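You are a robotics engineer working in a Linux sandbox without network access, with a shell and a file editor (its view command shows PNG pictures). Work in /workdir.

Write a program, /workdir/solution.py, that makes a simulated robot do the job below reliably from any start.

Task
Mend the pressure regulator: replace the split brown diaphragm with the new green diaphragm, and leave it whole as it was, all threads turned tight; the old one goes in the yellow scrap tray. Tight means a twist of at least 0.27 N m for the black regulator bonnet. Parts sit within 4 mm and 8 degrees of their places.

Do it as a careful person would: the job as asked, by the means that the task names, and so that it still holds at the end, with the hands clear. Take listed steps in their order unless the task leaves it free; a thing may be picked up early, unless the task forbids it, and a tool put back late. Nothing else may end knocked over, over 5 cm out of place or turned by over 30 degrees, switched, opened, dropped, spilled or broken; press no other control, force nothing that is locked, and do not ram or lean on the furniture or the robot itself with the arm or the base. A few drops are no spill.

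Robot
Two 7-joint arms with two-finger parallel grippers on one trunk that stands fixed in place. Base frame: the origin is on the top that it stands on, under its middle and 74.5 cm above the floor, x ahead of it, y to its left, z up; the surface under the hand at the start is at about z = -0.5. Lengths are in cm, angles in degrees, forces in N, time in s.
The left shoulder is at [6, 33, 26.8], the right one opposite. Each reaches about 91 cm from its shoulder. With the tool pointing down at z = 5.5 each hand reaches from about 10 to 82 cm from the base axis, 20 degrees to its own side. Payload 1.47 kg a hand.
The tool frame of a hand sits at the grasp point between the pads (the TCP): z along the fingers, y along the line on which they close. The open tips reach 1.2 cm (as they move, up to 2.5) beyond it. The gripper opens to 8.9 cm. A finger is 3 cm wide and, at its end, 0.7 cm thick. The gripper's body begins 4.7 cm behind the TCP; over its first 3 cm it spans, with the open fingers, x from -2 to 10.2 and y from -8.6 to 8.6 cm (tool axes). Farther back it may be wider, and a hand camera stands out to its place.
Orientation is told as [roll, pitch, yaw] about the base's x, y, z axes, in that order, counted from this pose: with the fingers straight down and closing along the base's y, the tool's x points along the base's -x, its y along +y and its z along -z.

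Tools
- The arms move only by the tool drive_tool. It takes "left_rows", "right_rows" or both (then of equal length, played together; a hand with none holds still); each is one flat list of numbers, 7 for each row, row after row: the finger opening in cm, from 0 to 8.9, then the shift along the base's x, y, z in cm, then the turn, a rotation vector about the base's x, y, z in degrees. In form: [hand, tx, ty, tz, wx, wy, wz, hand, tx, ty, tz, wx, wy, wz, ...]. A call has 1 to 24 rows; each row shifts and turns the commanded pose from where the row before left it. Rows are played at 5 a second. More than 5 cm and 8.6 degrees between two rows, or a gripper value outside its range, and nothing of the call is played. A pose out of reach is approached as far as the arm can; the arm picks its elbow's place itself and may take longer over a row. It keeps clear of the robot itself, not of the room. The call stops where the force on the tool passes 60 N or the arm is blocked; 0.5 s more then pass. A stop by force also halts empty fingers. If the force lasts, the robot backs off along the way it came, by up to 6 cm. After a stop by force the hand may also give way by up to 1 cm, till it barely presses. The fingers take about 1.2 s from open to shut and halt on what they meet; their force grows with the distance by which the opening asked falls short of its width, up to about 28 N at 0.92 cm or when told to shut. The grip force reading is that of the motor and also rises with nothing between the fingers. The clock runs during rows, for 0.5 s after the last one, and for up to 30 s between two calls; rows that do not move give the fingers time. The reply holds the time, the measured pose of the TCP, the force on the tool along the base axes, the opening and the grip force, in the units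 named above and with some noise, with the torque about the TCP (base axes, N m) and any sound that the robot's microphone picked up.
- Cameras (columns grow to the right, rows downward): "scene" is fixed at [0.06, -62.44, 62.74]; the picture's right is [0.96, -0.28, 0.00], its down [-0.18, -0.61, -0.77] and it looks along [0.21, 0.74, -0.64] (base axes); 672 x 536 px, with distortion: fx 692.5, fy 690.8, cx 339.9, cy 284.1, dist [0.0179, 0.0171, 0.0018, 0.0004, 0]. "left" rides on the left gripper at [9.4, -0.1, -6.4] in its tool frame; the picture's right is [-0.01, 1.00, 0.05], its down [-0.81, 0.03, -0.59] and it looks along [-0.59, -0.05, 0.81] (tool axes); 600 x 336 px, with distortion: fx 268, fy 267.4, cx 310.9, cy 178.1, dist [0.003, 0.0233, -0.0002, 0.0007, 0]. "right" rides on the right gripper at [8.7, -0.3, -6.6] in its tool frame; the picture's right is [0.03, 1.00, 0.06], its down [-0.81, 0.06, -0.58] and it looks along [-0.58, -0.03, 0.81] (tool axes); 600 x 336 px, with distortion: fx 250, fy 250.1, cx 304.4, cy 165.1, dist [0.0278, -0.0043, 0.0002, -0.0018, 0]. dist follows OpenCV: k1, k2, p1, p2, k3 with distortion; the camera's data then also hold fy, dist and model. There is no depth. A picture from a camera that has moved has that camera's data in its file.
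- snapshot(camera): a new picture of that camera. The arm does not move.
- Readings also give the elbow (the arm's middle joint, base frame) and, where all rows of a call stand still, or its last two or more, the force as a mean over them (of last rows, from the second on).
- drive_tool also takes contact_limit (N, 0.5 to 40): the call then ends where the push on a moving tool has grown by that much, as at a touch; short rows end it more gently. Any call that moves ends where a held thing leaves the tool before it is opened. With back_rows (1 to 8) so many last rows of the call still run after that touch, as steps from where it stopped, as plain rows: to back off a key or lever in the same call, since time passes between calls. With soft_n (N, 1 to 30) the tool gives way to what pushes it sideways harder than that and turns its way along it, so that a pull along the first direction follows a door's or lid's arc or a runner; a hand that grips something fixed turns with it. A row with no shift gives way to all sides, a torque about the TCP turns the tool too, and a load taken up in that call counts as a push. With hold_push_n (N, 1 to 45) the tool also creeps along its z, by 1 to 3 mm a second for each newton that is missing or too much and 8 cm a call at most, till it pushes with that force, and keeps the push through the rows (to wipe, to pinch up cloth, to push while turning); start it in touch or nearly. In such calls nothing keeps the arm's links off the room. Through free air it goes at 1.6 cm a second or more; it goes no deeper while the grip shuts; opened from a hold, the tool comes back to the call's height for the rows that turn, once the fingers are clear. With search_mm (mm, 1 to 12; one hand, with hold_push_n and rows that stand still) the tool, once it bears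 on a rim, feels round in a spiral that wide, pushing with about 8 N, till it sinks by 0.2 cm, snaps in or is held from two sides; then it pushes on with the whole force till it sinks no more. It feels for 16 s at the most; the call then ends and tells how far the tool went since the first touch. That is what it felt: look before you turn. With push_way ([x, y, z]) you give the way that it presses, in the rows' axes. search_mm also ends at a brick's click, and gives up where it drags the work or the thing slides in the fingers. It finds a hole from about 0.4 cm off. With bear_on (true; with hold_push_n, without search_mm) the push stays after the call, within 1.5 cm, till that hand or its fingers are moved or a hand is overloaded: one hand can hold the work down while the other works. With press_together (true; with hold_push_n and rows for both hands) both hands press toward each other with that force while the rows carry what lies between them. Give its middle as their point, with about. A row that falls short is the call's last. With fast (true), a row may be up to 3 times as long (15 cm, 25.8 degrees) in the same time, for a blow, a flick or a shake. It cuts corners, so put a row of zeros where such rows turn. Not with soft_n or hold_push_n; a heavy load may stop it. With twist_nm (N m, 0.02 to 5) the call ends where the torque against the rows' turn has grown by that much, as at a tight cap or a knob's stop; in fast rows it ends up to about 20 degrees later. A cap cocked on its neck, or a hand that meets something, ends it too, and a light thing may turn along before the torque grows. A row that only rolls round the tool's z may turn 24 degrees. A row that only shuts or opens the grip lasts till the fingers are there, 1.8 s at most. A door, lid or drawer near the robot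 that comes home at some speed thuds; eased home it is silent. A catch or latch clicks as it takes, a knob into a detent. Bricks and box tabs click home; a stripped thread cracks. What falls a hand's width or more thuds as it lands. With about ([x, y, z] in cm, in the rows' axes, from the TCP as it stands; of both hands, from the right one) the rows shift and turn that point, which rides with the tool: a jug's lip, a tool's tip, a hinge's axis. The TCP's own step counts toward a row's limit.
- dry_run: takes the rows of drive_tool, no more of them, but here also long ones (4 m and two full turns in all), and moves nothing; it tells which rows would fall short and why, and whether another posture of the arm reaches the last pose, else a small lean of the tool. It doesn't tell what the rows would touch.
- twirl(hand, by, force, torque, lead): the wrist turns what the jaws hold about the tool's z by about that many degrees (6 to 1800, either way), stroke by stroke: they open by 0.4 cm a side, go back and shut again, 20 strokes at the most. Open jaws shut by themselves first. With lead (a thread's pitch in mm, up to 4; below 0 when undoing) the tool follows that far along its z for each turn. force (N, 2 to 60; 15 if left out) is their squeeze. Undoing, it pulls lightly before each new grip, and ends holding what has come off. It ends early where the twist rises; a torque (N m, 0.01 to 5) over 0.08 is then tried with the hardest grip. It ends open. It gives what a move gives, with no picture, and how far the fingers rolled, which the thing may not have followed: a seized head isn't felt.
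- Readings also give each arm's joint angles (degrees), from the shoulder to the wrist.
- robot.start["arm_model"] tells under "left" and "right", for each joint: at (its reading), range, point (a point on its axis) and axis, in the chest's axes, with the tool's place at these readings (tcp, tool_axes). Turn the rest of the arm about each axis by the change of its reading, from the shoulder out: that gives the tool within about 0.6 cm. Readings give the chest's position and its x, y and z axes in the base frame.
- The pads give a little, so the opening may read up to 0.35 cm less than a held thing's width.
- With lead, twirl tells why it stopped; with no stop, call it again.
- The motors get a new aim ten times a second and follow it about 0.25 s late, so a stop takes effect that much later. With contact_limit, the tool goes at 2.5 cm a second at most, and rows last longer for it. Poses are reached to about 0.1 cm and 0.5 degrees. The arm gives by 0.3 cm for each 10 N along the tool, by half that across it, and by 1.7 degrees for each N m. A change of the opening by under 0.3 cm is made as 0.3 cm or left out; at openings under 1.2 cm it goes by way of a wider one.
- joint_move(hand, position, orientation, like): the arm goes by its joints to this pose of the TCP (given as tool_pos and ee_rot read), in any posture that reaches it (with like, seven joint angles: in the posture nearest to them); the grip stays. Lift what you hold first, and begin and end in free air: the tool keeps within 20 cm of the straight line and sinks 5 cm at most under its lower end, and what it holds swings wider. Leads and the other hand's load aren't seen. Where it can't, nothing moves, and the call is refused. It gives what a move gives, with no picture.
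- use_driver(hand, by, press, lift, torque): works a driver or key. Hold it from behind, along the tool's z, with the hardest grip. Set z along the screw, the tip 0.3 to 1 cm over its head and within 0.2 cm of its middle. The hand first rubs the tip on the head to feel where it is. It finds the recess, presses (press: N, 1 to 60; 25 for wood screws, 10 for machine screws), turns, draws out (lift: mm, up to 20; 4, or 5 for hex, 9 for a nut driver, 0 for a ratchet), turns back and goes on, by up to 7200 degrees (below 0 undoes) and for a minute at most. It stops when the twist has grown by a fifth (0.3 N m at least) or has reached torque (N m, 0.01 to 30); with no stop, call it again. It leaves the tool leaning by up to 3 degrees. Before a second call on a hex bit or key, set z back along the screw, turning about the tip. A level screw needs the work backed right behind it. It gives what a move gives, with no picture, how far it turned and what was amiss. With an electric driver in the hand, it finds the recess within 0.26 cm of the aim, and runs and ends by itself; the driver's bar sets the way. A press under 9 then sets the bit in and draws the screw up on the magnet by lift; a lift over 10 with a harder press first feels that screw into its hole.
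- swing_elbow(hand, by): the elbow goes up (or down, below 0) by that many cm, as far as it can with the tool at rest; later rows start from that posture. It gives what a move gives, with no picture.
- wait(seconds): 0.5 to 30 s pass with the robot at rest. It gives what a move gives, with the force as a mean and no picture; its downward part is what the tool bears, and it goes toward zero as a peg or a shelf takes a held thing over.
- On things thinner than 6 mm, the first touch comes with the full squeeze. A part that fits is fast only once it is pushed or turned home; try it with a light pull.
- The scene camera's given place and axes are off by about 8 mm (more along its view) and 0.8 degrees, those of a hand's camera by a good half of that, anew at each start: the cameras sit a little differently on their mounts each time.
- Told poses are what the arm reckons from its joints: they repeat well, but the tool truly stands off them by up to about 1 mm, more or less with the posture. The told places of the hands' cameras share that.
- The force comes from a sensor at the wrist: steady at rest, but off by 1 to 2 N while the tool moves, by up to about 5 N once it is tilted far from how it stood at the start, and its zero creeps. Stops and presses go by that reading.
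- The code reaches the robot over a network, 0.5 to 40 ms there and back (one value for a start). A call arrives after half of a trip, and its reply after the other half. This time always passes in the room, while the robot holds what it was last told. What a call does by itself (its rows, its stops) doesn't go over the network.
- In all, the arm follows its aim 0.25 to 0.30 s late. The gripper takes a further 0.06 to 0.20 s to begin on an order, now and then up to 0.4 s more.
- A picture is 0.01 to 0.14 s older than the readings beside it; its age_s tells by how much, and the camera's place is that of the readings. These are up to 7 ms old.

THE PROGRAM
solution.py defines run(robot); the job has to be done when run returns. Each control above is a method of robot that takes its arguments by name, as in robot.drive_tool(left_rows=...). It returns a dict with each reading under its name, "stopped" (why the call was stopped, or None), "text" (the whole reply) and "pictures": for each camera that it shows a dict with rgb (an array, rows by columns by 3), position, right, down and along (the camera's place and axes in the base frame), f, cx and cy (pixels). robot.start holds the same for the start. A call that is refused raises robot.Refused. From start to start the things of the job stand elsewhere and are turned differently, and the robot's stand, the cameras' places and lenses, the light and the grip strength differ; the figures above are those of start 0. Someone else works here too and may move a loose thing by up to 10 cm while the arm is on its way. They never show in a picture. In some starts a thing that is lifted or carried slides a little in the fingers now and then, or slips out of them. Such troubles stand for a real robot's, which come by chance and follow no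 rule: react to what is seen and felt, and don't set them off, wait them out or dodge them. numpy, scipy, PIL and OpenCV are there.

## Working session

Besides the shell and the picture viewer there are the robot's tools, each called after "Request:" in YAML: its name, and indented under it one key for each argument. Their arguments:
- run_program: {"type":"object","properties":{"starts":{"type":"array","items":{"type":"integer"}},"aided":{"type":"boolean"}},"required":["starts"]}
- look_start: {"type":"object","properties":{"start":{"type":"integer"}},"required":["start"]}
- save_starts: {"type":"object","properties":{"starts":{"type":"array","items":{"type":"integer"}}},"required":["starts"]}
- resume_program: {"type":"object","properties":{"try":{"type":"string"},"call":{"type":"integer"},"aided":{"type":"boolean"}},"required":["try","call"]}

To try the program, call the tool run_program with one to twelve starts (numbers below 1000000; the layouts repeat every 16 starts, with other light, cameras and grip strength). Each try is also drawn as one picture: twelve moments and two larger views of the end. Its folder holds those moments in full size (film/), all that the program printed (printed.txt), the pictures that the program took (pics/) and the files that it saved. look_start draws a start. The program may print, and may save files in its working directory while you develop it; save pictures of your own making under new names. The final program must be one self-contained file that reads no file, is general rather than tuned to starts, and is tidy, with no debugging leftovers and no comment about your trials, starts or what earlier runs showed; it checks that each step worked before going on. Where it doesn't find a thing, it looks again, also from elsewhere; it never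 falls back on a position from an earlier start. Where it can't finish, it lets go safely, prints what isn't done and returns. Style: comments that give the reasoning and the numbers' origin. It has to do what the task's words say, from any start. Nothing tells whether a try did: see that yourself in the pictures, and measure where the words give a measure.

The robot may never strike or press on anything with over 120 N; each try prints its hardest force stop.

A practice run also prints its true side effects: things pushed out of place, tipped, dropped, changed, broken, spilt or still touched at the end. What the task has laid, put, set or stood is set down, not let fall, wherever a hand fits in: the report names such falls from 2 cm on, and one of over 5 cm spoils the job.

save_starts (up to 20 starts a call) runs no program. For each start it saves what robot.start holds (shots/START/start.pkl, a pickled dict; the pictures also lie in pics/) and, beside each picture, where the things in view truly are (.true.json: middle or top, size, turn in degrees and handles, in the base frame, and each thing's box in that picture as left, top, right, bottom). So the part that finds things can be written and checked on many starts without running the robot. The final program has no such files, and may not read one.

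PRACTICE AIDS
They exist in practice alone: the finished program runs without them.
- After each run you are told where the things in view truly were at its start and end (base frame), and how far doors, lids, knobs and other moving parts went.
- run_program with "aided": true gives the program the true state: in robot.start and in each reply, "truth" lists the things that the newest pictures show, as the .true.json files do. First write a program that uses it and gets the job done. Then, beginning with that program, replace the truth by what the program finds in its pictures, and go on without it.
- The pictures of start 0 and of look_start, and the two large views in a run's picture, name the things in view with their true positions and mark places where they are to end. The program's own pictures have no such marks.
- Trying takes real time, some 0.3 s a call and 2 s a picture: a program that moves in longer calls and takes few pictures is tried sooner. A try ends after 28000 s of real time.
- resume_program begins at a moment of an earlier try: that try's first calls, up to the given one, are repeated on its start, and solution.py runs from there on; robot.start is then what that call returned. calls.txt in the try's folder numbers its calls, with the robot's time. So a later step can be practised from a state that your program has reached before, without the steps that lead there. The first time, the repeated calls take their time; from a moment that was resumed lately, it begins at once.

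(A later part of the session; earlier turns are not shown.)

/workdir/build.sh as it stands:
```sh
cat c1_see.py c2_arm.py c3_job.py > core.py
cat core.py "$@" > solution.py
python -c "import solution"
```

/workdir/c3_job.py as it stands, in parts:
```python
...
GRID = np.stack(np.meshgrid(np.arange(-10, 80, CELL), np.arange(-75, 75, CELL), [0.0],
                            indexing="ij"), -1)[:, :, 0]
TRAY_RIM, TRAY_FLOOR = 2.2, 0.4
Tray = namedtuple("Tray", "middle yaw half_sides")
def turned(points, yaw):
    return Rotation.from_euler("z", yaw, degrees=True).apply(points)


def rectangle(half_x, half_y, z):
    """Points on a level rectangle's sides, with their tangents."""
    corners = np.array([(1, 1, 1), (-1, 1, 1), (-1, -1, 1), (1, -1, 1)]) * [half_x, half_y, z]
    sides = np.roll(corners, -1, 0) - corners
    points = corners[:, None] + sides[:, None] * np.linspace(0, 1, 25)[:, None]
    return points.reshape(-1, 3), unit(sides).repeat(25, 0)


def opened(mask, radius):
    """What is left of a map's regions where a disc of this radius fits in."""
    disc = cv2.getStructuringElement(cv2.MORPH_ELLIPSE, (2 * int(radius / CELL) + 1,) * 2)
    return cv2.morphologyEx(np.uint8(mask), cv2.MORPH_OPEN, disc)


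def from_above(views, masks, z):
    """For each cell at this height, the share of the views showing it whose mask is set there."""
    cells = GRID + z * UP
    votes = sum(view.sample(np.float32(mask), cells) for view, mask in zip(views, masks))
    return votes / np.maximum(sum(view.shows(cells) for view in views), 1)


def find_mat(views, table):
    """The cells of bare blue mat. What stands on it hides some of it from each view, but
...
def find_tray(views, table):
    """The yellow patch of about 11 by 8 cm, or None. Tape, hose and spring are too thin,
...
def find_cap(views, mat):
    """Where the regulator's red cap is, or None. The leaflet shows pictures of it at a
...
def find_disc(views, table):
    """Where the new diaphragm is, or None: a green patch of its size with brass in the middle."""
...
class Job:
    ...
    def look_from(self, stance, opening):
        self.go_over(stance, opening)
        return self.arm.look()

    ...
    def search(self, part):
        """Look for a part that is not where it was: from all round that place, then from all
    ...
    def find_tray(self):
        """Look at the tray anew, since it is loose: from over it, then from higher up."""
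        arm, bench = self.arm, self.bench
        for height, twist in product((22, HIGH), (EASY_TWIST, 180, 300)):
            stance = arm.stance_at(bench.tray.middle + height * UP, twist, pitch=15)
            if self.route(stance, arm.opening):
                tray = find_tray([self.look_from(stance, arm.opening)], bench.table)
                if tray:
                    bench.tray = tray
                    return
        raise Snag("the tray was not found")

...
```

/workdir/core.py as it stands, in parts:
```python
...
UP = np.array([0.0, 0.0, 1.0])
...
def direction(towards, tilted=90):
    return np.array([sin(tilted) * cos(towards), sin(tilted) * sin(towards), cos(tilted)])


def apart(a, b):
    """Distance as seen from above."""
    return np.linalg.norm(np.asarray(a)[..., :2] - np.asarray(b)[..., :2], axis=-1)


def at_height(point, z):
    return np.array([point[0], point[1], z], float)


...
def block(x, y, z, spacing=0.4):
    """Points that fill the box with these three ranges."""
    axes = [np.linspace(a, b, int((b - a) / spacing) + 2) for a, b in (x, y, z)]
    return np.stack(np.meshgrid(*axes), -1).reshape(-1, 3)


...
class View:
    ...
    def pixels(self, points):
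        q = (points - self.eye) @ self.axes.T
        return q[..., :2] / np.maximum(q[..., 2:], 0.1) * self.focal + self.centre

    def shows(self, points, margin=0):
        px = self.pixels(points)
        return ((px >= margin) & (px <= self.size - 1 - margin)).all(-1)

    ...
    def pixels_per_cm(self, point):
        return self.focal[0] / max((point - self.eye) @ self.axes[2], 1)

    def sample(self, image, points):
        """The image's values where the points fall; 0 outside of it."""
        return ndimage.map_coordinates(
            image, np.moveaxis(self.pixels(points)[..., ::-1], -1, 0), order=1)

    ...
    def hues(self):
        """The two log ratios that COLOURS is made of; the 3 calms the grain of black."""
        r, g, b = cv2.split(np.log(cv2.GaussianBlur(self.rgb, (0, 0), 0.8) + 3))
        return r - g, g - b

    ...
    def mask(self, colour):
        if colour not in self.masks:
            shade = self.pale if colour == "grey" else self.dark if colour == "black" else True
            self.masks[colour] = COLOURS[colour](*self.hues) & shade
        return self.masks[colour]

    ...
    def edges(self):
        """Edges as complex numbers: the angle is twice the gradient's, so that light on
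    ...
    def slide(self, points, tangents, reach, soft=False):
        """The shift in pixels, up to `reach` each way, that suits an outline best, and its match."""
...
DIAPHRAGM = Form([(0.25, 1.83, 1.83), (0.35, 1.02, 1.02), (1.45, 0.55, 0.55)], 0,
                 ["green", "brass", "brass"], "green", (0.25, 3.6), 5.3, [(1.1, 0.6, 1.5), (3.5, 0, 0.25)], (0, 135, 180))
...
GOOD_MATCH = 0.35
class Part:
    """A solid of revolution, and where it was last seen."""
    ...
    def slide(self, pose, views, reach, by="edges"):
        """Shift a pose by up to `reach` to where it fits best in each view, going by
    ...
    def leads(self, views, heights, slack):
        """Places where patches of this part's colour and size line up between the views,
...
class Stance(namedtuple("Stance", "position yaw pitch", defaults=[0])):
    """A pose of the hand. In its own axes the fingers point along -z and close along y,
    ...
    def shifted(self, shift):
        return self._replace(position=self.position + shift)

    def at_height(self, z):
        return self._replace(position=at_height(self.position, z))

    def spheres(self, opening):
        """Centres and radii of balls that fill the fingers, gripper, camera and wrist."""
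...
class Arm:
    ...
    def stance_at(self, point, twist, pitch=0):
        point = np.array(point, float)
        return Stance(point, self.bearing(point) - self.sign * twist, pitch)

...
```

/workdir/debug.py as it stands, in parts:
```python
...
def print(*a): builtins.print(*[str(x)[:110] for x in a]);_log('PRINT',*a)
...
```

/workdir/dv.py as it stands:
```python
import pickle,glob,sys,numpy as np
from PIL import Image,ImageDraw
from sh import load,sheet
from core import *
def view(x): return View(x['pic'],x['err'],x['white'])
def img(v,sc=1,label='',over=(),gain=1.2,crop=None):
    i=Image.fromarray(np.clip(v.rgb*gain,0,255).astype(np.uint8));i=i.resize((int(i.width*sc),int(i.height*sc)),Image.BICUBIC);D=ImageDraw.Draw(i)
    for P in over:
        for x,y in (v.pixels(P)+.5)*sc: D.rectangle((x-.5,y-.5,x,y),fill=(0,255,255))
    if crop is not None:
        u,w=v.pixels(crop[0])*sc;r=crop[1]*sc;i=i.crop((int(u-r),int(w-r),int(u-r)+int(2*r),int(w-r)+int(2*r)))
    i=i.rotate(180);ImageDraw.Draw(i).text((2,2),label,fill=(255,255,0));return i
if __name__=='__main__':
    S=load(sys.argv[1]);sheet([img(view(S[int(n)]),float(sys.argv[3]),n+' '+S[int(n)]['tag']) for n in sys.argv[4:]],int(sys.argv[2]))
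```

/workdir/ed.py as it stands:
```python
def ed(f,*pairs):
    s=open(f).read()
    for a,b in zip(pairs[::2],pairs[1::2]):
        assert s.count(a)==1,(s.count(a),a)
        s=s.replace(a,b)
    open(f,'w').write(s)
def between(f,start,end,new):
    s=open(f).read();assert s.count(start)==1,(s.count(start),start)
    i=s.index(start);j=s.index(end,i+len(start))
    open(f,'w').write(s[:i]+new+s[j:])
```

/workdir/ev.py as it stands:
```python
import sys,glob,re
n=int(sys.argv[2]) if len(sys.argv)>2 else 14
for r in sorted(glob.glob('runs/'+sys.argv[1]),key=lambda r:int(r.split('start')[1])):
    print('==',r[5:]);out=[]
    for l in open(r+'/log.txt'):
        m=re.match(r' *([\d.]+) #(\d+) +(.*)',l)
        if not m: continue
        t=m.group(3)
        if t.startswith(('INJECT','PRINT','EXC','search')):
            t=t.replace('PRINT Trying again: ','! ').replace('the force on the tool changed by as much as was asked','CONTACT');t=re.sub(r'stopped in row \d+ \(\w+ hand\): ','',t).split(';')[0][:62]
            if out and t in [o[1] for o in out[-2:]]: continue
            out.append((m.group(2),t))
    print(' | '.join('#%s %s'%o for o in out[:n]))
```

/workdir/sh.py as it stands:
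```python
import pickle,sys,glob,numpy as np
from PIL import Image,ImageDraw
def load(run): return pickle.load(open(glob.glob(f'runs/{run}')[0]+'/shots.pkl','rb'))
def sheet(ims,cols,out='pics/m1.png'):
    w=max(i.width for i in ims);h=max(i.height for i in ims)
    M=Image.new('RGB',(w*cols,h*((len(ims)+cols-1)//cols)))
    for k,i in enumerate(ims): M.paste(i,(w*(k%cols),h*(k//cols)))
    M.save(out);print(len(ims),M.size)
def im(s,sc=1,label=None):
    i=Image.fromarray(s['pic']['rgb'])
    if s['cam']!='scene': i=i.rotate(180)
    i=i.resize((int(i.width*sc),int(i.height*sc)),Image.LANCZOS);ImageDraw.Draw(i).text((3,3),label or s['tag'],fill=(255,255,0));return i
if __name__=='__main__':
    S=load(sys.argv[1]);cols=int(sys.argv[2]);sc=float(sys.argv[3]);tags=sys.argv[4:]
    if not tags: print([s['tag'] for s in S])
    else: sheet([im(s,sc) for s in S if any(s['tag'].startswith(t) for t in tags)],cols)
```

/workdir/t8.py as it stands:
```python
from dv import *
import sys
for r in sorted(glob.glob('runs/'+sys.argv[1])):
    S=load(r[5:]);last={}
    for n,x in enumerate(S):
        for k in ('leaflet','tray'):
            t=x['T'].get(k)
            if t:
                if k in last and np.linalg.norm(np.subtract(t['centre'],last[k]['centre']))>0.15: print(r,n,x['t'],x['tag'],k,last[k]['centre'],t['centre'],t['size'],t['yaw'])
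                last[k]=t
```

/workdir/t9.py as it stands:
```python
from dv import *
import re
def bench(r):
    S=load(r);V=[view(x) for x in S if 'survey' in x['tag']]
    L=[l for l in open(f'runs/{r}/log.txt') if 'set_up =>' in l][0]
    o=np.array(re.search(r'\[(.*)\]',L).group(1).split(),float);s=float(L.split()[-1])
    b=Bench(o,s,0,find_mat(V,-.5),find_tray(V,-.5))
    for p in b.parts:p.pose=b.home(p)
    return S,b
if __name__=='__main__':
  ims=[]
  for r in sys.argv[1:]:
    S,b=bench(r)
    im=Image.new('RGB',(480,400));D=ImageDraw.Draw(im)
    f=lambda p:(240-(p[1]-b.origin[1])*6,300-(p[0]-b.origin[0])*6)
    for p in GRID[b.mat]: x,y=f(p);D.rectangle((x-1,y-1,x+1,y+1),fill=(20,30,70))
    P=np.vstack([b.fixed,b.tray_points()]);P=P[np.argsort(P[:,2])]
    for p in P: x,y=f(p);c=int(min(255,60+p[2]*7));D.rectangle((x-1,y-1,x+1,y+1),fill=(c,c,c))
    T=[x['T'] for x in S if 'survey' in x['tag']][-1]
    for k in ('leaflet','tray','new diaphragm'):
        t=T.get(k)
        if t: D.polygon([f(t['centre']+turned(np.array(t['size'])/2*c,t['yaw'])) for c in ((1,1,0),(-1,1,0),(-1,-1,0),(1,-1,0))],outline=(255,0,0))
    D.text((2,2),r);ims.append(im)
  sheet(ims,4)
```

```bash
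cd /workdir && cat > t12.py <<'E'
from dv import *
for r in sorted(sum((glob.glob('runs/'+g) for g in sys.argv[1:]),[])):
    S=[x for x in load(r[5:]) if 'survey' in x['tag']]
    if len(S)<8: continue
    V=[view(x) for x in S];T=S[-1]['T']
    mat=find_mat(V,-.5);cap=find_cap(V,mat);tr=find_tray(V,-.5);d=find_disc(V,-.5)
    def lk(lead):
        votes,point=lead
        boss = point + block((-1, 1), (-1, 1), (0.5, 0.5), 0.25)
        return round(votes,1),round(float(np.mean([view.sample(np.float32(view.mask("brass")), boss).mean() for view in V if view.shows(boss).all()])),2)
    L=[lk(l) for l in Part("disc", DIAPHRAGM, 1).leads(V,[-.5],2) if l[0]>1.5]
    e=lambda p,k:None if p is None or k not in T else round(float(apart(p,T[k]['centre'])),1)
    print(r[5:],e(cap,'cap'),e(tr and tr.middle,'tray'),e(d,'new diaphragm'),[(float(a),b) for a,b in L])
E
python t12.py '019*' '018*'
```

```text
018_start11 0.3 0.1 0.3 [(6.7, 0.6)]
018_start12 0.3 0.4 0.4 [(5.7, 0.52)]
018_start13 0.2 0.4 0.8 [(2.6, 0.54)]
018_start15 0.4 0.7 0.4 [(6.7, 0.39)]
018_start2 0.4 0.5 0.8 [(3.9, 0.5)]
018_start3 0.9 0.9 1.1 [(3.3, 0.4)]
018_start4 0.4 0.9 1.1 [(5.7, 0.49)]
018_start5 0.5 0.6 0.4 [(5.2, 0.62), (3.3, 0.34)]
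018_start6 0.1 0.1 0.2 [(3.0, 0.42)]
018_start7 0.8 0.6 0.9 [(3.9, 0.63), (1.6, 0.1)]
018_start8 0.3 0.3 0.6 [(1.6, 0.43)]
019_start0 0.4 0.2 0.2 [(5.6, 0.53)]
019_start1 0.3 0.3 0.2 [(4.8, 0.51)]
019_start10 0.2 0.2 0.5 [(4.7, 0.61)]
019_start11 0.4 0.1 0.3 [(3.9, 0.62)]
019_start13 0.5 0.5 0.2 [(5.5, 0.68)]
019_start14 0.8 0.3 0.5 [(4.9, 0.57)]
019_start15 0.3 0.5 0.5 [(5.6, 0.31)]
019_start2 0.3 0.5 0.9 [(5.7, 0.56)]
019_start4 0.9 0.8 0.8 [(4.7, 0.54)]
019_start6 0.1 0.1 0.1 [(2.7, 0.34), (1.9, 0.1)]
019_start7 0.4 0.5 0.8 [(5.2, 0.46)]
019_start9 0.2 0.5 0.4 [(4.9, 0.57)]
```

Request:
run_program:
  starts: [17,18,25,30,16,26,19,20,24,29,34,46]
  aided: true

```text
start 17: the program ran to its end; ended at 691 s after 601 calls; force stops 0; side effects: none; picture: runs/022_start17/film.png
truly, at the start (base frame, cm): new green diaphragm middle [26.2, -14.2, -0.1], turned 40.0 degrees; black regulator bonnet middle [20.8, 14.4, 7.9], turned -86.0 degrees; red adjusting cap middle [20.8, 14.4, 11.6], turned -86.0 degrees; yellow scrap tray top [17.3, -2.1, -0.5], turned -81.0 degrees; regulator leaflet middle [44.1, 16.4, 12.8], turned -86.0 degrees; yellow scrap tray middle [17.3, -2.1, 0.2], turned -81.0 degrees
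truly, at the end (base frame, cm): black regulator bonnet middle [20.8, 14.4, 7.9], turned 117.0 degrees; red adjusting cap middle [20.8, 14.4, 11.6], turned 117.0 degrees; split brown diaphragm middle [17.6, -2.1, 0.3], turned -60.0 degrees; yellow scrap tray top [17.3, -2.1, -0.5], turned -81.0 degrees; regulator leaflet middle [44.1, 16.4, 12.8], turned -86.0 degrees; yellow scrap tray middle [17.3, -2.1, 0.2], turned -81.0 degrees
The regulator is mended and the old diaphragm is in the tray.

start 18: the program ran to its end; ended at 923 s after 752 calls; force stops 0; side effects: none; picture: runs/022_start18/film.png
truly, at the start (base frame, cm): new green diaphragm middle [49.8, -16.7, 0.4], turned 175.0 degrees; black regulator bonnet middle [26.3, 11.0, 8.8], turned -83.0 degrees; red adjusting cap middle [26.3, 11.0, 12.8], turned -83.0 degrees; yellow scrap tray top [12.3, 2.9, 0.0], turned 82.0 degrees; regulator leaflet middle [50.9, 9.4, 13.0], turned -83.0 degrees; yellow scrap tray middle [12.3, 2.9, 0.7], turned 82.0 degrees; red hose plug middle [26.1, 49.6, 0.3], turned -84.0 degrees
truly, at the end (base frame, cm): black regulator bonnet middle [26.3, 11.0, 8.8], turned 93.0 degrees; red adjusting cap middle [26.3, 11.0, 12.8], turned 93.0 degrees; split brown diaphragm middle [12.4, 2.9, 0.8], turned 141.0 degrees; yellow scrap tray top [12.3, 3.0, 0.0], turned 82.0 degrees; regulator leaflet middle [50.9, 9.4, 13.0], turned -83.0 degrees; yellow scrap tray middle [12.3, 3.0, 0.7], turned 82.0 degrees
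Looking again: the views of the red cap do not agree
The regulator is mended and the old diaphragm is in the tray.

start 25: the program ran to its end; ended at 754 s after 643 calls; force stops 0; side effects: none; picture: runs/022_start25/film.png
truly, at the start (base frame, cm): new green diaphragm middle [19.0, -10.1, 0.3], turned -16.0 degrees; black regulator bonnet middle [26.6, 15.5, 8.0], turned -88.0 degrees; red adjusting cap middle [26.6, 15.5, 11.6], turned -88.0 degrees; yellow scrap tray top [27.6, -4.8, 0.0], turned -78.0 degrees; regulator leaflet middle [49.7, 18.8, 13.8], turned -86.0 degrees; yellow scrap tray middle [27.6, -4.8, 0.7], turned -78.0 degrees; red hose plug middle [25.6, 57.5, 0.3], turned -88.0 degrees
truly, at the end (base frame, cm): black regulator bonnet middle [26.6, 15.5, 8.0], turned -31.0 degrees; red adjusting cap middle [26.6, 15.5, 11.6], turned -31.0 degrees; split brown diaphragm middle [27.6, -4.8, 0.7], turned -49.0 degrees; yellow scrap tray top [27.7, -4.8, 0.0], turned -78.0 degrees; regulator leaflet middle [49.7, 18.8, 13.8], turned -86.0 degrees; yellow scrap tray middle [27.7, -4.8, 0.7], turned -78.0 degrees
The regulator is mended and the old diaphragm is in the tray.

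start 30: the program ran to its end; ended at 769 s after 665 calls; force stops 0; side effects: none; picture: runs/022_start30/film.png
truly, at the start (base frame, cm): new green diaphragm middle [43.2, -12.3, 0.6], turned 53.0 degrees; black regulator bonnet middle [22.2, 9.9, 8.5], turned -93.0 degrees; red adjusting cap middle [22.2, 9.9, 12.2], turned -93.0 degrees; yellow scrap tray top [21.9, -7.6, 0.2], turned 78.0 degrees; regulator leaflet middle [48.0, 15.3, 13.9], turned -92.0 degrees; yellow scrap tray middle [21.9, -7.6, 0.9], turned 78.0 degrees
truly, at the end (base frame, cm): black regulator bonnet middle [22.2, 9.9, 8.5], turned -81.0 degrees; red adjusting cap middle [22.2, 9.9, 12.2], turned -81.0 degrees; split brown diaphragm middle [22.1, -7.6, 1.0], turned -105.0 degrees; yellow scrap tray top [21.9, -7.6, 0.2], turned 78.0 degrees; regulator leaflet middle [48.0, 15.3, 13.9], turned -92.0 degrees; yellow scrap tray middle [21.9, -7.6, 0.9], turned 78.0 degrees
Trying again: stopped in row 9 (right hand): the held thing left the tool; the commanded pose is now the measu
Trying again: stopped in row 16 (right hand): the force on the tool changed by as much as was asked; the comma
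Trying again: stopped in row 4 (right hand): the held thing left the tool; the commanded pose is now the measu
The regulator is mended and the old diaphragm is in the tray.

start 16: the program ran to its end; ended at 824 s after 722 calls; force stops 0; side effects: none; picture: runs/022_start16/film.png
truly, at the start (base frame, cm): new green diaphragm middle [14.7, 1.9, 0.3], turned -161.0 degrees; black regulator bonnet middle [29.2, 6.2, 7.9], turned -89.0 degrees; red adjusting cap middle [29.2, 6.2, 11.5], turned -89.0 degrees; yellow scrap tray top [27.6, -7.2, -0.1], turned -18.0 degrees; regulator leaflet middle [52.1, 1.2, 12.8], turned -86.0 degrees; yellow scrap tray middle [27.6, -7.2, 0.7], turned -18.0 degrees; red hose plug middle [31.1, 47.6, 0.2], turned -54.0 degrees; red air hose middle [20.5, 44.6, -0.1]
truly, at the end (base frame, cm): black regulator bonnet middle [29.2, 6.2, 7.9], turned -93.0 degrees; red adjusting cap middle [29.2, 6.2, 11.5], turned -93.0 degrees; split brown diaphragm middle [27.6, -7.1, 0.7], turned -24.0 degrees; yellow scrap tray top [27.6, -7.2, -0.1], turned -18.0 degrees; regulator leaflet middle [52.1, 1.2, 12.8], turned -86.0 degrees; yellow scrap tray middle [27.6, -7.2, 0.7], turned -18.0 degrees
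The regulator is mended and the old diaphragm is in the tray.

start 26: the program ran to its end; ended at 681 s after 600 calls; force stops 0; side effects: none; picture: runs/022_start26/film.png
truly, at the start (base frame, cm): new green diaphragm middle [22.0, -10.4, 0.7], turned -105.0 degrees; black regulator bonnet middle [30.7, 14.1, 8.3], turned -97.0 degrees; red adjusting cap middle [30.7, 14.1, 11.9], turned -97.0 degrees; yellow scrap tray top [34.2, -7.4, 0.4], turned -84.0 degrees; yellow scrap tray middle [34.2, -7.4, 1.0], turned -84.0 degrees; regulator leaflet middle [53.7, 11.0, 13.2], turned -99.0 degrees
truly, at the end (base frame, cm): black regulator bonnet middle [30.7, 14.1, 8.3], turned 95.0 degrees; red adjusting cap middle [30.7, 14.1, 11.9], turned 95.0 degrees; split brown diaphragm middle [34.2, -7.5, 1.1], turned -120.0 degrees; yellow scrap tray top [34.2, -7.4, 0.4], turned -84.0 degrees; regulator leaflet middle [53.7, 11.0, 13.2], turned -99.0 degrees; yellow scrap tray middle [34.2, -7.4, 1.0], turned -84.0 degrees
The regulator is mended and the old diaphragm is in the tray.

start 19: the program ran to its end; ended at 752 s after 638 calls; force stops 0; side effects: none; picture: runs/022_start19/film.png
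truly, at the start (base frame, cm): new green diaphragm middle [13.7, -2.1, -0.1], turned -147.0 degrees; black regulator bonnet middle [33.3, -11.3, 7.7], turned -91.0 degrees; red adjusting cap middle [33.3, -11.3, 11.3], turned -91.0 degrees; yellow scrap tray top [15.2, -16.7, -0.4], turned 147.0 degrees; regulator leaflet middle [54.3, -19.9, 12.0], turned -95.0 degrees
truly, at the end (base frame, cm): black regulator bonnet middle [33.3, -11.3, 7.7], turned -79.0 degrees; red adjusting cap middle [33.3, -11.3, 11.3], turned -79.0 degrees; split brown diaphragm middle [15.6, -16.6, 0.3], turned 5.0 degrees; yellow scrap tray top [15.2, -16.7, -0.4], turned 147.0 degrees; regulator leaflet middle [54.3, -19.9, 12.0], turned -95.0 degrees; yellow scrap tray middle [15.2, -16.7, 0.2], turned 147.0 degrees
The regulator is mended and the old diaphragm is in the tray.

start 20: the program ran to its end; ended at 739 s after 677 calls; force stops 0; side effects: none; picture: runs/022_start20/film.png
truly, at the start (base frame, cm): new green diaphragm middle [22.0, -26.3, 0.6], turned 161.0 degrees; black regulator bonnet middle [37.5, -22.9, 8.3], turned -89.0 degrees; red adjusting cap middle [37.5, -22.9, 11.9], turned -89.0 degrees; yellow scrap tray top [44.3, -41.8, 0.3], turned -75.0 degrees; yellow scrap tray middle [44.3, -41.8, 0.9], turned -75.0 degrees; regulator leaflet middle [63.2, -31.4, 12.5], turned -88.0 degrees; red hose plug middle [37.0, 23.6, 0.6], turned -90.0 degrees
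truly, at the end (base frame, cm): black regulator bonnet middle [37.5, -22.9, 8.3], turned -105.0 degrees; red adjusting cap middle [37.5, -22.9, 11.9], turned -105.0 degrees; split brown diaphragm middle [44.2, -41.4, 1.0], turned -119.0 degrees; yellow scrap tray top [44.3, -41.8, 0.3], turned -75.0 degrees; regulator leaflet middle [63.2, -31.4, 12.5], turned -88.0 degrees; yellow scrap tray middle [44.3, -41.8, 0.9], turned -75.0 degrees
The regulator is mended and the old diaphragm is in the tray.

start 24: the program ran to its end; ended at 1109 s after 985 calls; force stops 0; side effects: none; picture: runs/022_start24/film.png
truly, at the start (base frame, cm): new green diaphragm middle [1.0, 14.0, 0.7], turned 177.0 degrees; black regulator bonnet middle [26.5, 6.5, 9.0], turned -95.0 degrees; red adjusting cap middle [26.5, 6.5, 12.9], turned -95.0 degrees; yellow scrap tray top [26.3, -10.6, 0.3], turned 24.0 degrees; regulator leaflet middle [51.1, 2.4, 13.0], turned -97.0 degrees; red hose plug middle [32.5, 50.0, 0.6], turned -70.0 degrees; red air hose middle [22.7, 46.3, 0.3]
truly, at the end (base frame, cm): black regulator bonnet middle [26.5, 6.5, 9.0], turned 151.0 degrees; red adjusting cap middle [26.5, 6.5, 12.9], turned 151.0 degrees; split brown diaphragm middle [26.5, -10.6, 1.1], turned -138.0 degrees; yellow scrap tray top [26.3, -10.6, 0.3], turned 24.0 degrees; regulator leaflet middle [51.2, 2.3, 13.0], turned -97.0 degrees; yellow scrap tray middle [26.3, -10.6, 0.9], turned 24.0 degrees
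Trying again: stopped in row 13 (left hand): the held thing left the tool; the commanded pose is now the measu
Trying again: the slip ring has moved
Trying again: the slip ring has moved
Trying again: the fingers missed the bonnet
The regulator is mended and the old diaphragm is in the tray.

start 29: the program ran to its end; ended at 1274 s after 1105 calls; force stops 0; side effects: none; picture: runs/022_start29/film.png
truly, at the start (base frame, cm): new green diaphragm middle [5.9, -16.7, 0.7], turned -144.0 degrees; black regulator bonnet middle [22.2, 15.5, 9.1], turned -85.0 degrees; red adjusting cap middle [22.2, 15.5, 13.1], turned -85.0 degrees; yellow scrap tray top [28.2, 3.1, 0.2], turned 179.0 degrees; regulator leaflet middle [39.3, 30.0, 12.7], turned -88.0 degrees; yellow scrap tray middle [28.2, 3.1, 0.8], turned 179.0 degrees
truly, at the end (base frame, cm): new green diaphragm middle [38.1, -0.9, 0.7], turned -130.0 degrees; white slip ring middle [15.9, -10.8, 0.4], turned 92.0 degrees; yellow range spring middle [40.0, -8.9, 1.7], turned -122.0 degrees; brass spring seat middle [32.1, -7.0, 1.7], turned -141.0 degrees; thrust bearing middle [32.1, -7.0, 1.8], turned -141.0 degrees; black regulator bonnet middle [22.1, -4.9, 3.9], turned 16.0 degrees; red adjusting cap middle [22.1, -4.9, 7.9], turned 16.0 degrees; split brown diaphragm middle [32.2, -27.1, 0.7], turned -143.0 degrees; yellow scrap tray top [28.2, 3.1, 0.2], turned 179.0 degrees; regulator leaflet middle [39.3, 30.0, 12.7], turned -88.0 degrees; yellow scrap tray middle [28.2, 3.1, 0.8], turned 179.0 degrees
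Trying again: the slip ring has moved
Trying again: the tray was not found
Trying again: the tray was not found
Trying again: the tray was not found
Trying again: the tray was not found
Trying again: the tray was not found
Trying again: the tray was not found
Stopped: the tray was not found. Not in place or not tight: old diaphragm, new diaphragm, slip ring, spring, s

start 34: the program ran to its end; ended at 808 s after 661 calls; force stops 0; side effects: none; picture: runs/022_start34/film.png
truly, at the start (base frame, cm): new green diaphragm middle [49.8, -16.7, 0.4], turned 175.0 degrees; black regulator bonnet middle [26.3, 11.0, 8.8], turned -83.0 degrees; red adjusting cap middle [26.3, 11.0, 12.8], turned -83.0 degrees; yellow scrap tray top [12.3, 2.9, 0.0], turned 82.0 degrees; regulator leaflet middle [50.9, 9.4, 13.0], turned -83.0 degrees; yellow scrap tray middle [12.3, 2.9, 0.7], turned 82.0 degrees
truly, at the end (base frame, cm): black regulator bonnet middle [26.3, 11.0, 8.8], turned 90.0 degrees; red adjusting cap middle [26.3, 11.0, 12.8], turned 90.0 degrees; split brown diaphragm middle [12.3, 3.6, 0.8], turned 176.0 degrees; yellow scrap tray top [12.3, 3.0, 0.0], turned 82.0 degrees; yellow scrap tray middle [12.3, 3.0, 0.7], turned 82.0 degrees; regulator leaflet middle [52.1, 9.6, 13.0], turned -79.0 degrees
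The regulator is mended and the old diaphragm is in the tray.

start 46: the program ran to its end; ended at 780 s after 639 calls; force stops 0; side effects: none; picture: runs/022_start46/film.png
truly, at the start (base frame, cm): new green diaphragm middle [43.2, -12.3, 0.6], turned 53.0 degrees; black regulator bonnet middle [22.2, 9.9, 8.5], turned -93.0 degrees; red adjusting cap middle [22.2, 9.9, 12.2], turned -93.0 degrees; yellow scrap tray top [21.9, -7.6, 0.2], turned 78.0 degrees; regulator leaflet middle [48.0, 15.3, 13.9], turned -92.0 degrees
truly, at the end (base frame, cm): black regulator bonnet middle [22.2, 9.9, 8.5], turned 110.0 degrees; red adjusting cap middle [22.2, 9.9, 12.2], turned 110.0 degrees; split brown diaphragm middle [22.0, -7.6, 1.0], turned -105.0 degrees; yellow scrap tray top [21.9, -7.6, 0.2], turned 78.0 degrees; regulator leaflet middle [48.0, 15.3, 13.9], turned -92.0 degrees; yellow scrap tray middle [21.9, -7.6, 0.9], turned 78.0 degrees
The regulator is mended and the old diaphragm is in the tray.
```

```bash
cd /workdir && python ev.py '022*' 14 | grep -B1 "!\|Looking"; python t8.py '022*' | cut -c1-220; python - <<'E'
from dv import *
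S=load('022_start29');I=[i for i,x in enumerate(S) if 'find_tray' in x['tag']][:6]
sheet([img(view(S[i]),.7,str(i)) for i in I],3)
E
```

```text
== 022_start18
#39 PRINT Looking again: the views of the red cap do not agree | #745 PRINT The regulator is mended and the old diaphragm is in the 
--
== 022_start24
#130 ! the held thing left the tool | #141 search <bonnet> | #383 search <slip ring> | #422 ! the slip ring has moved | #688 ! the fingers missed the bonnet | #762 search <bonnet> | #980 PRINT The regulator is mended and the old diaphragm is in the 
--
== 022_start29
#463 ! the slip ring has moved | #472 search <slip ring> | #1028 ! the tray was not found | #1100 PRINT Stopped: the tray was not found. Not in place or not tig
== 022_start30
#132 ! the held thing left the tool | #318 ! CONTACT | #660 PRINT The regulator is mended and the old diaphragm is in the 
runs/022_start34 53 463.1 put_on:new diaphragm/take:new diaphragm/look leaflet [50.9, 9.4, 13.0] [51.4, 9.5, 13.0] [42.6, 19.5, 26.9] -81.0
runs/022_start34 54 464.8 put_on:new diaphragm/take:new diaphragm/look leaflet [51.4, 9.5, 13.0] [52.1, 9.6, 13.0] [42.6, 19.5, 26.9] -79.0
4 (1260, 470)
```

View /workdir/pics/m1.png

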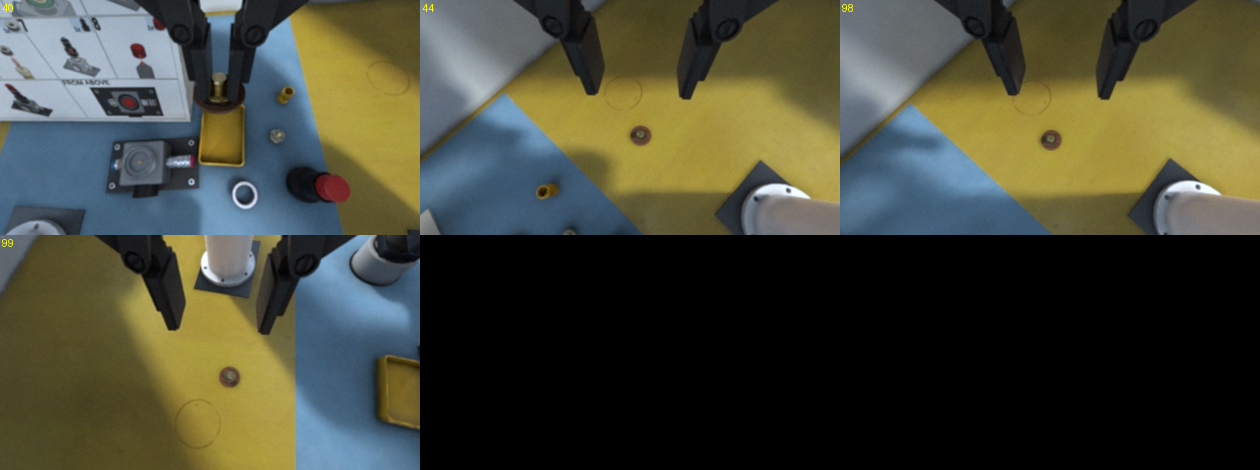

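```bash
cd /workdir && python - <<'E'
from dv import *
ims={}
for r in sorted(glob.glob('runs/01[89]*')+glob.glob('runs/022*')):
    n=int(r.split('start')[1])%16
    S=[x for x in load(r[5:]) if 'survey' in x['tag']]
    if len(S)<8: continue
    c=np.array(S[-1]['T']['tray']['centre']);V=[view(x) for x in S]
    v=min(V,key=lambda v:np.linalg.norm(v.pixels(c)-(300,110)))
    ims[n]=img(v,1.2,'%d %s'%(n,S[-1]['T']['tray']['size']),crop=(c,85))
sheet([ims[k] for k in sorted(ims)],6)
E
```

```text
16 (1224, 612)
```

View /workdir/pics/m1.png

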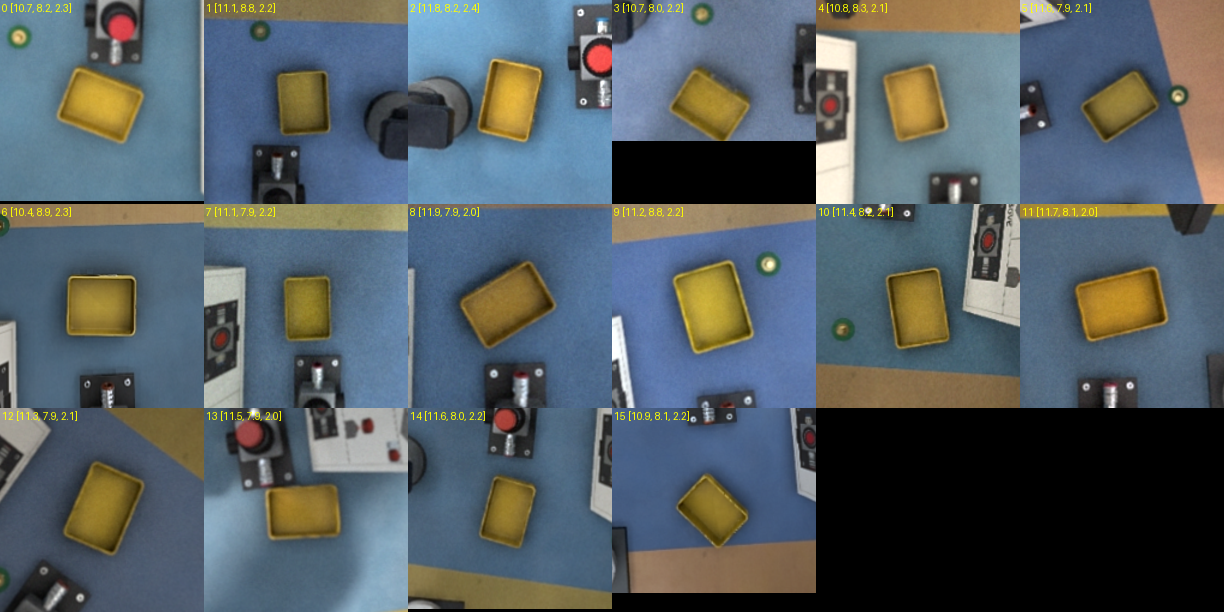

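```bash
cd /workdir && cat > e3.py <<'E'
from ed import *
between('c3_job.py','def find_tray(views, table):','def find_cap','''def rim_match(tray, views):
    """How well the tray's rim shows as edges. Its size is only known to 7 mm a side, so
    each side may slide by that much; the poorest side may be hidden and does not count."""
    points, tangents = (turned(x, tray.yaw).reshape(4, -1, 3)
                        for x in rectangle(*tray.half_sides, TRAY_RIM - TRAY_FLOOR))
    return max(sorted(view.slide(tray.middle + side, along, 0.7 * view.pixels_per_cm(tray.middle))[1]
                      for side, along in zip(points, tangents))[1]
               if view.shows(tray.middle) else 0 for view in views)


def find_tray(views, table, last_seen=None):
    """The yellow patch of about 11 by 8 cm with a sharp rim, or None. Tape, hose and spring
    are too thin, and a stricter yellow parts it from a yellowish table top."""
    trays = [last_seen] if last_seen else []
    for strictness in (0.55, 0.7, 0.85, 1.0):
        masks = [view.mask("yellow") & (view.hues[1] > strictness) for view in views]
        yellow = from_above(views, masks, table + TRAY_RIM * 0.7) > 0.45
        labels, count = ndimage.label(opened(ndimage.binary_fill_holes(opened(yellow, 0.5)), 2))
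        for label in range(1, count + 1):
            cells = GRID[labels == label]
            middle, sides, yaw = cv2.minAreaRect(np.float32(cells[:, :2]))
            if 9 < max(sides) < 14 and 6.5 < min(sides) < 11 and yellow[labels == label].mean() > 0.7:
                trays.append(Tray(at_height(middle, table + TRAY_FLOOR), yaw, np.array(sides) / 2))
    if DEBUG: return trays
    best = max(trays, key=lambda tray: rim_match(tray, views), default=None)
    return best if best and rim_match(best, views) > GOOD_MATCH else None
DEBUG=False

''')
E
python e3.py; sh build.sh debug.py; cat > t13.py <<'E'
from dv import *
import core,re;core.DEBUG=True
for r in sorted(sum((glob.glob('runs/'+g) for g in sys.argv[1:]),[])):
    A=load(r[5:]);S=[x for x in A if 'survey' in x['tag']][:8]
    if len(S)<8: continue
    L=[l for l in open(f'{r}/log.txt') if 'set_up =>' in l][0]
    o=np.array(re.search(r'\[(.*)\]',L).group(1).split(),float)
    V=[view(x) for x in S];c=S[-1]['T']['tray']['centre']
    f=lambda T,V:' '.join('%.0f%s'%(100*rim_match(t,V),'' if apart(t.middle,c)<1.2 else '(%.0f)'%apart(t.middle,c)) for t in T)
    T=find_tray(V,-.5);out=[f(T,V)];t0=max(T,key=lambda t:rim_match(t,V));t0=t0._replace(middle=at_height(t0.middle,o[2]+.4))
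    for x in [x for x in A if 'find_tray' in x['tag']][:2]:
        c=x['T']['tray']['centre'];v=[view(x)];out.append(f(find_tray(v,o[2],t0),v))
    print(r[5:],' | '.join(out))
E
python t13.py '018*' '022*'
```

```text
018_start11 74 83 82 85 | 78 78 79 80 81
018_start12 72 67 65 | 56 79 3(27) 80 63
018_start13 80 80 62 | 71 73 78 79
018_start15 71 72 | 64 63 65
018_start2 78 | 77 81
018_start3 61 70 63 | 71 69 3(43) 71 16
018_start4 52 74 77 | 52 39 72 43
018_start5 69 79 | 66 50 69
018_start6 56 56 | 41 38 40 42
018_start7 68 68 68 | 56 50 52 52
018_start8 76 72 71 | 63 54 48 52
022_start16 81 30 | 77 80 80 | 70 75 80
022_start17 74 45 | 70 75 78 | 72 77 78
022_start18 72 77 | 43 76 | 53 77
022_start19 71 79 | 81 78 0(41) 79 32 | 66 63 0(40) 64 26
022_start20 80 82 | 75 52 51 | 81 80 80
022_start24 74 71 79 | 56 64 52 69 | 57 78 73
022_start25 78 80 83 | 84 78 79 81 56 | 79 70 72 78 23
022_start26 45 50 | 32 78 79 | 33 76 79
022_start29 74 75 | 75 2(31) | 0 3(32)
022_start30 77 77 40 | 66 73 65 73 | 64 67 81
022_start34 68 5(67) 78 | 80 66 36 | 69 73 35
022_start46 78 79 | 78 74 76 | 77 76
```

```bash
cd /workdir && python - <<'E'
from ed import *
ed('c3_job.py','    if DEBUG: return trays\n','','DEBUG=False\n','\n',
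'''            stance = arm.stance_at(bench.tray.middle + height * UP, twist, pitch=15)
''','''            stance = arm.stance_at(bench.tray.middle + height * UP, twist, pitch=15)
            stance = stance.shifted(4 * direction(stance.yaw))  # so that the fingers hide none of it
''','tray = find_tray([self.look_from(stance, arm.opening)], bench.table)','tray = find_tray([self.look_from(stance, arm.opening)], bench.table, bench.tray)')
E
sh build.sh debug.py; for r in 022_start34 022_start18; do grep -A8 "put_on <new" runs/$r/log.txt | cut -c1-200; done; python - <<'E'
from t9 import *
ims=[]
for r in ('022_start34','022_start18'):
    S,b=bench(r)
    im=Image.new('RGB',(600,400));D=ImageDraw.Draw(im)
    f=lambda p:(100-(p[1]-b.origin[1])*10,390-(p[0]-b.origin[0])*10)
    for p in GRID[b.mat]: x,y=f(p);D.rectangle((x-2,y-2,x+2,y+2),fill=(20,30,70))
    P=b.fixed;P=P[np.argsort(P[:,2])]
    for p in P: x,y=f(p);c=int(min(255,60+p[2]*7));D.rectangle((x-1,y-1,x+1,y+1),fill=(c,c,c))
    T=[x['T'] for x in S if 'survey' in x['tag']][-1];print(T['leaflet'])
    for k in ('leaflet','new diaphragm'):
        t=T.get(k)
        if t: D.polygon([f(t['centre']+turned(np.array(t['size'])/2*c,t['yaw'])) for c in ((1,1,0),(-1,1,0),(-1,-1,0),(1,-1,0))],outline=(255,0,0))
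    x=[x for x in S if 'take:new' in x['tag']][-1];st=Stance(*x['stance'])
    for c,r_ in zip(*st.spheres(x['gap'])): u,v=f(c);D.ellipse((u-10*r_,v-10*r_,u+10*r_,v+10*r_),outline=(0,255,0))
    ims+=[im,img(view(x))]
sheet(ims,2)
E
```

```text
 455.2 #365 put_on <new diaphragm>
 455.2 #366   best_grasp => (St([ 49.77 -16.67   2.57] y-280 p0) 1.21 2.81 Pose([ 0.    0.   -3.15] t0 h0))
 463.1 #373   refine => <new diaphragm> (0.69 Pose([ 49.77 -16.72  -0.58] t0 h0)) (V53) true [ 49.8 -16.7   0.4] -0.50 0
 464.8 #375   refine => <new diaphragm> (0.54 Pose([ 49.76 -16.73  -0.58] t0 h0)) (V54) true [ 49.8 -16.7   0.4] -0.50 0
 467.7 #377  take => <new diaphragm> gap 1.24 N 11.10 w 1.21 F [-0.7 -0.1  0.2] [-14.  24.  34. 128. -24.  34. 137.]
 484.6 #385   check_hold => <new diaphragm> N 11.70 Pose([ 0.    0.   -3.15] t0 h0) Pose([26.27 11.04 10.37] t0 h-175) true [26.3 11.  11.3] 10.40 0
 492.7 #391   touch => True St([26.24 11.03  8.44] y5 p0) goal [26.25 11.02  7.9 ] F [-0.3 -0.1  0.3] gap 1.24 J [ -6.  61.  84. 119. -66.  72. -77.]
 492.7 #391  lower_home => <new diaphragm> miss [-0.01  0.01 -0.06]
 505.4 #403  refine => <new diaphragm> (0.66 Pose([26.26 11.01  5.37] t6 h123)) (V56 V57) true [26.2 11.   6.2] 5.40 0
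 482.6 #377 put_on <new diaphragm>
 482.6 #378   best_grasp => (St([ 50.07 -17.12   2.63] y-55 p15) 1.22 2.82 Pose([ 0.3  -0.   -3.23] t15 h180))
 502.2 #388   refine => <new diaphragm> (0.68 Pose([ 49.84 -16.8   -0.57] t0 h0)) (V71) true [ 49.8 -16.7   0.4] -0.50 0
 503.8 #390   refine => <new diaphragm> (0.56 Pose([ 49.85 -16.79  -0.57] t0 h0)) (V72) true [ 49.8 -16.7   0.4] -0.50 0
 507.4 #394  take => <new diaphragm> gap 1.25 N 11.50 w 1.22 F [0.3 0.1 1.1] [-127.  -30.  140.  121.   44.   51. -143.]
 507.4 #394  park
 519.4 #403   check_hold => <new diaphragm> N 11.30 Pose([ 0.3  -0.   -3.23] t15 h180) Pose([35.91  7.02 10.87] t0 h173) true [36.   7.  11.8] 10.90 0
 527.5 #405   touch => True St([36.56  6.91  2.65] y-7 p15) goal [36.54  6.93  1.23] F [0.1 0.  0.5] gap 1.25 J [-108.  -33.  154.  110.   33.   54. -148.]
 543.0 #420  refine => <new diaphragm> (0.79 Pose([36.06  6.97 -0.48] t1 h133)) (V74 V75) true [36.1  6.9  0.4] -0.50 0
--
 543.9 #421 put_on <new diaphragm>
 543.9 #422   best_grasp => (St([36.06  6.97  2.67] y-7 p0) 1.22 2.82 Pose([ 0.    0.   -3.16] t0 h0))
 551.0 #428   refine => <new diaphragm> (0.74 Pose([36.03  6.93 -0.49] t0 h0)) (V76) true [36.1  6.9  0.4] -0.50 0
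 552.7 #430   refine => <new diaphragm> (0.59 Pose([36.06  6.87 -0.49] t0 h0)) (V77) true [36.1  6.9  0.4] -0.50 0
 557.3 #435  take => <new diaphragm> gap 1.25 N 11.20 w 1.22 F [ 0.1 -0.1  0.1] [ -99.  -27.  152.  121.   22.   36. -135.]
 562.6 #440   check_hold => <new diaphragm> N 11.50 Pose([ 0.    0.   -3.16] t0 h0) Pose([26.26 11.02 10.42] t0 h0) true [26.2 11.  11.2] 10.40 0
 570.6 #446   touch => True St([26.26 10.96  8.58] y5 p-0) goal [26.24 10.96  7.95] F [-0.1 -0.3  0.5] gap 1.25 J [ -86.  -16.  151.  124.   11.   42. -128.]
 570.6 #446  lower_home => <new diaphragm> miss [ 0.03 -0.    0.03]
 583.0 #459  refine => <new diaphragm> (0.67 Pose([26.28 10.88  5.39] t5 h128)) (V79 V80) true [26.3 10.9  6.2] 5.40 0
{'name': 'regulator leaflet', 'centre': [50.9, 9.4, 13.0], 'size': [42.6, 19.5, 26.9], 'yaw': -83.0, 'tilt': 0, 'foot_top_z': [-0.5, 26.4]}
{'name': 'regulator leaflet', 'centre': [50.9, 9.4, 13.0], 'size': [42.6, 19.5, 26.9], 'yaw': -83.0, 'tilt': 0, 'foot_top_z': [-0.5, 26.4]}
4 (1200, 800)
```

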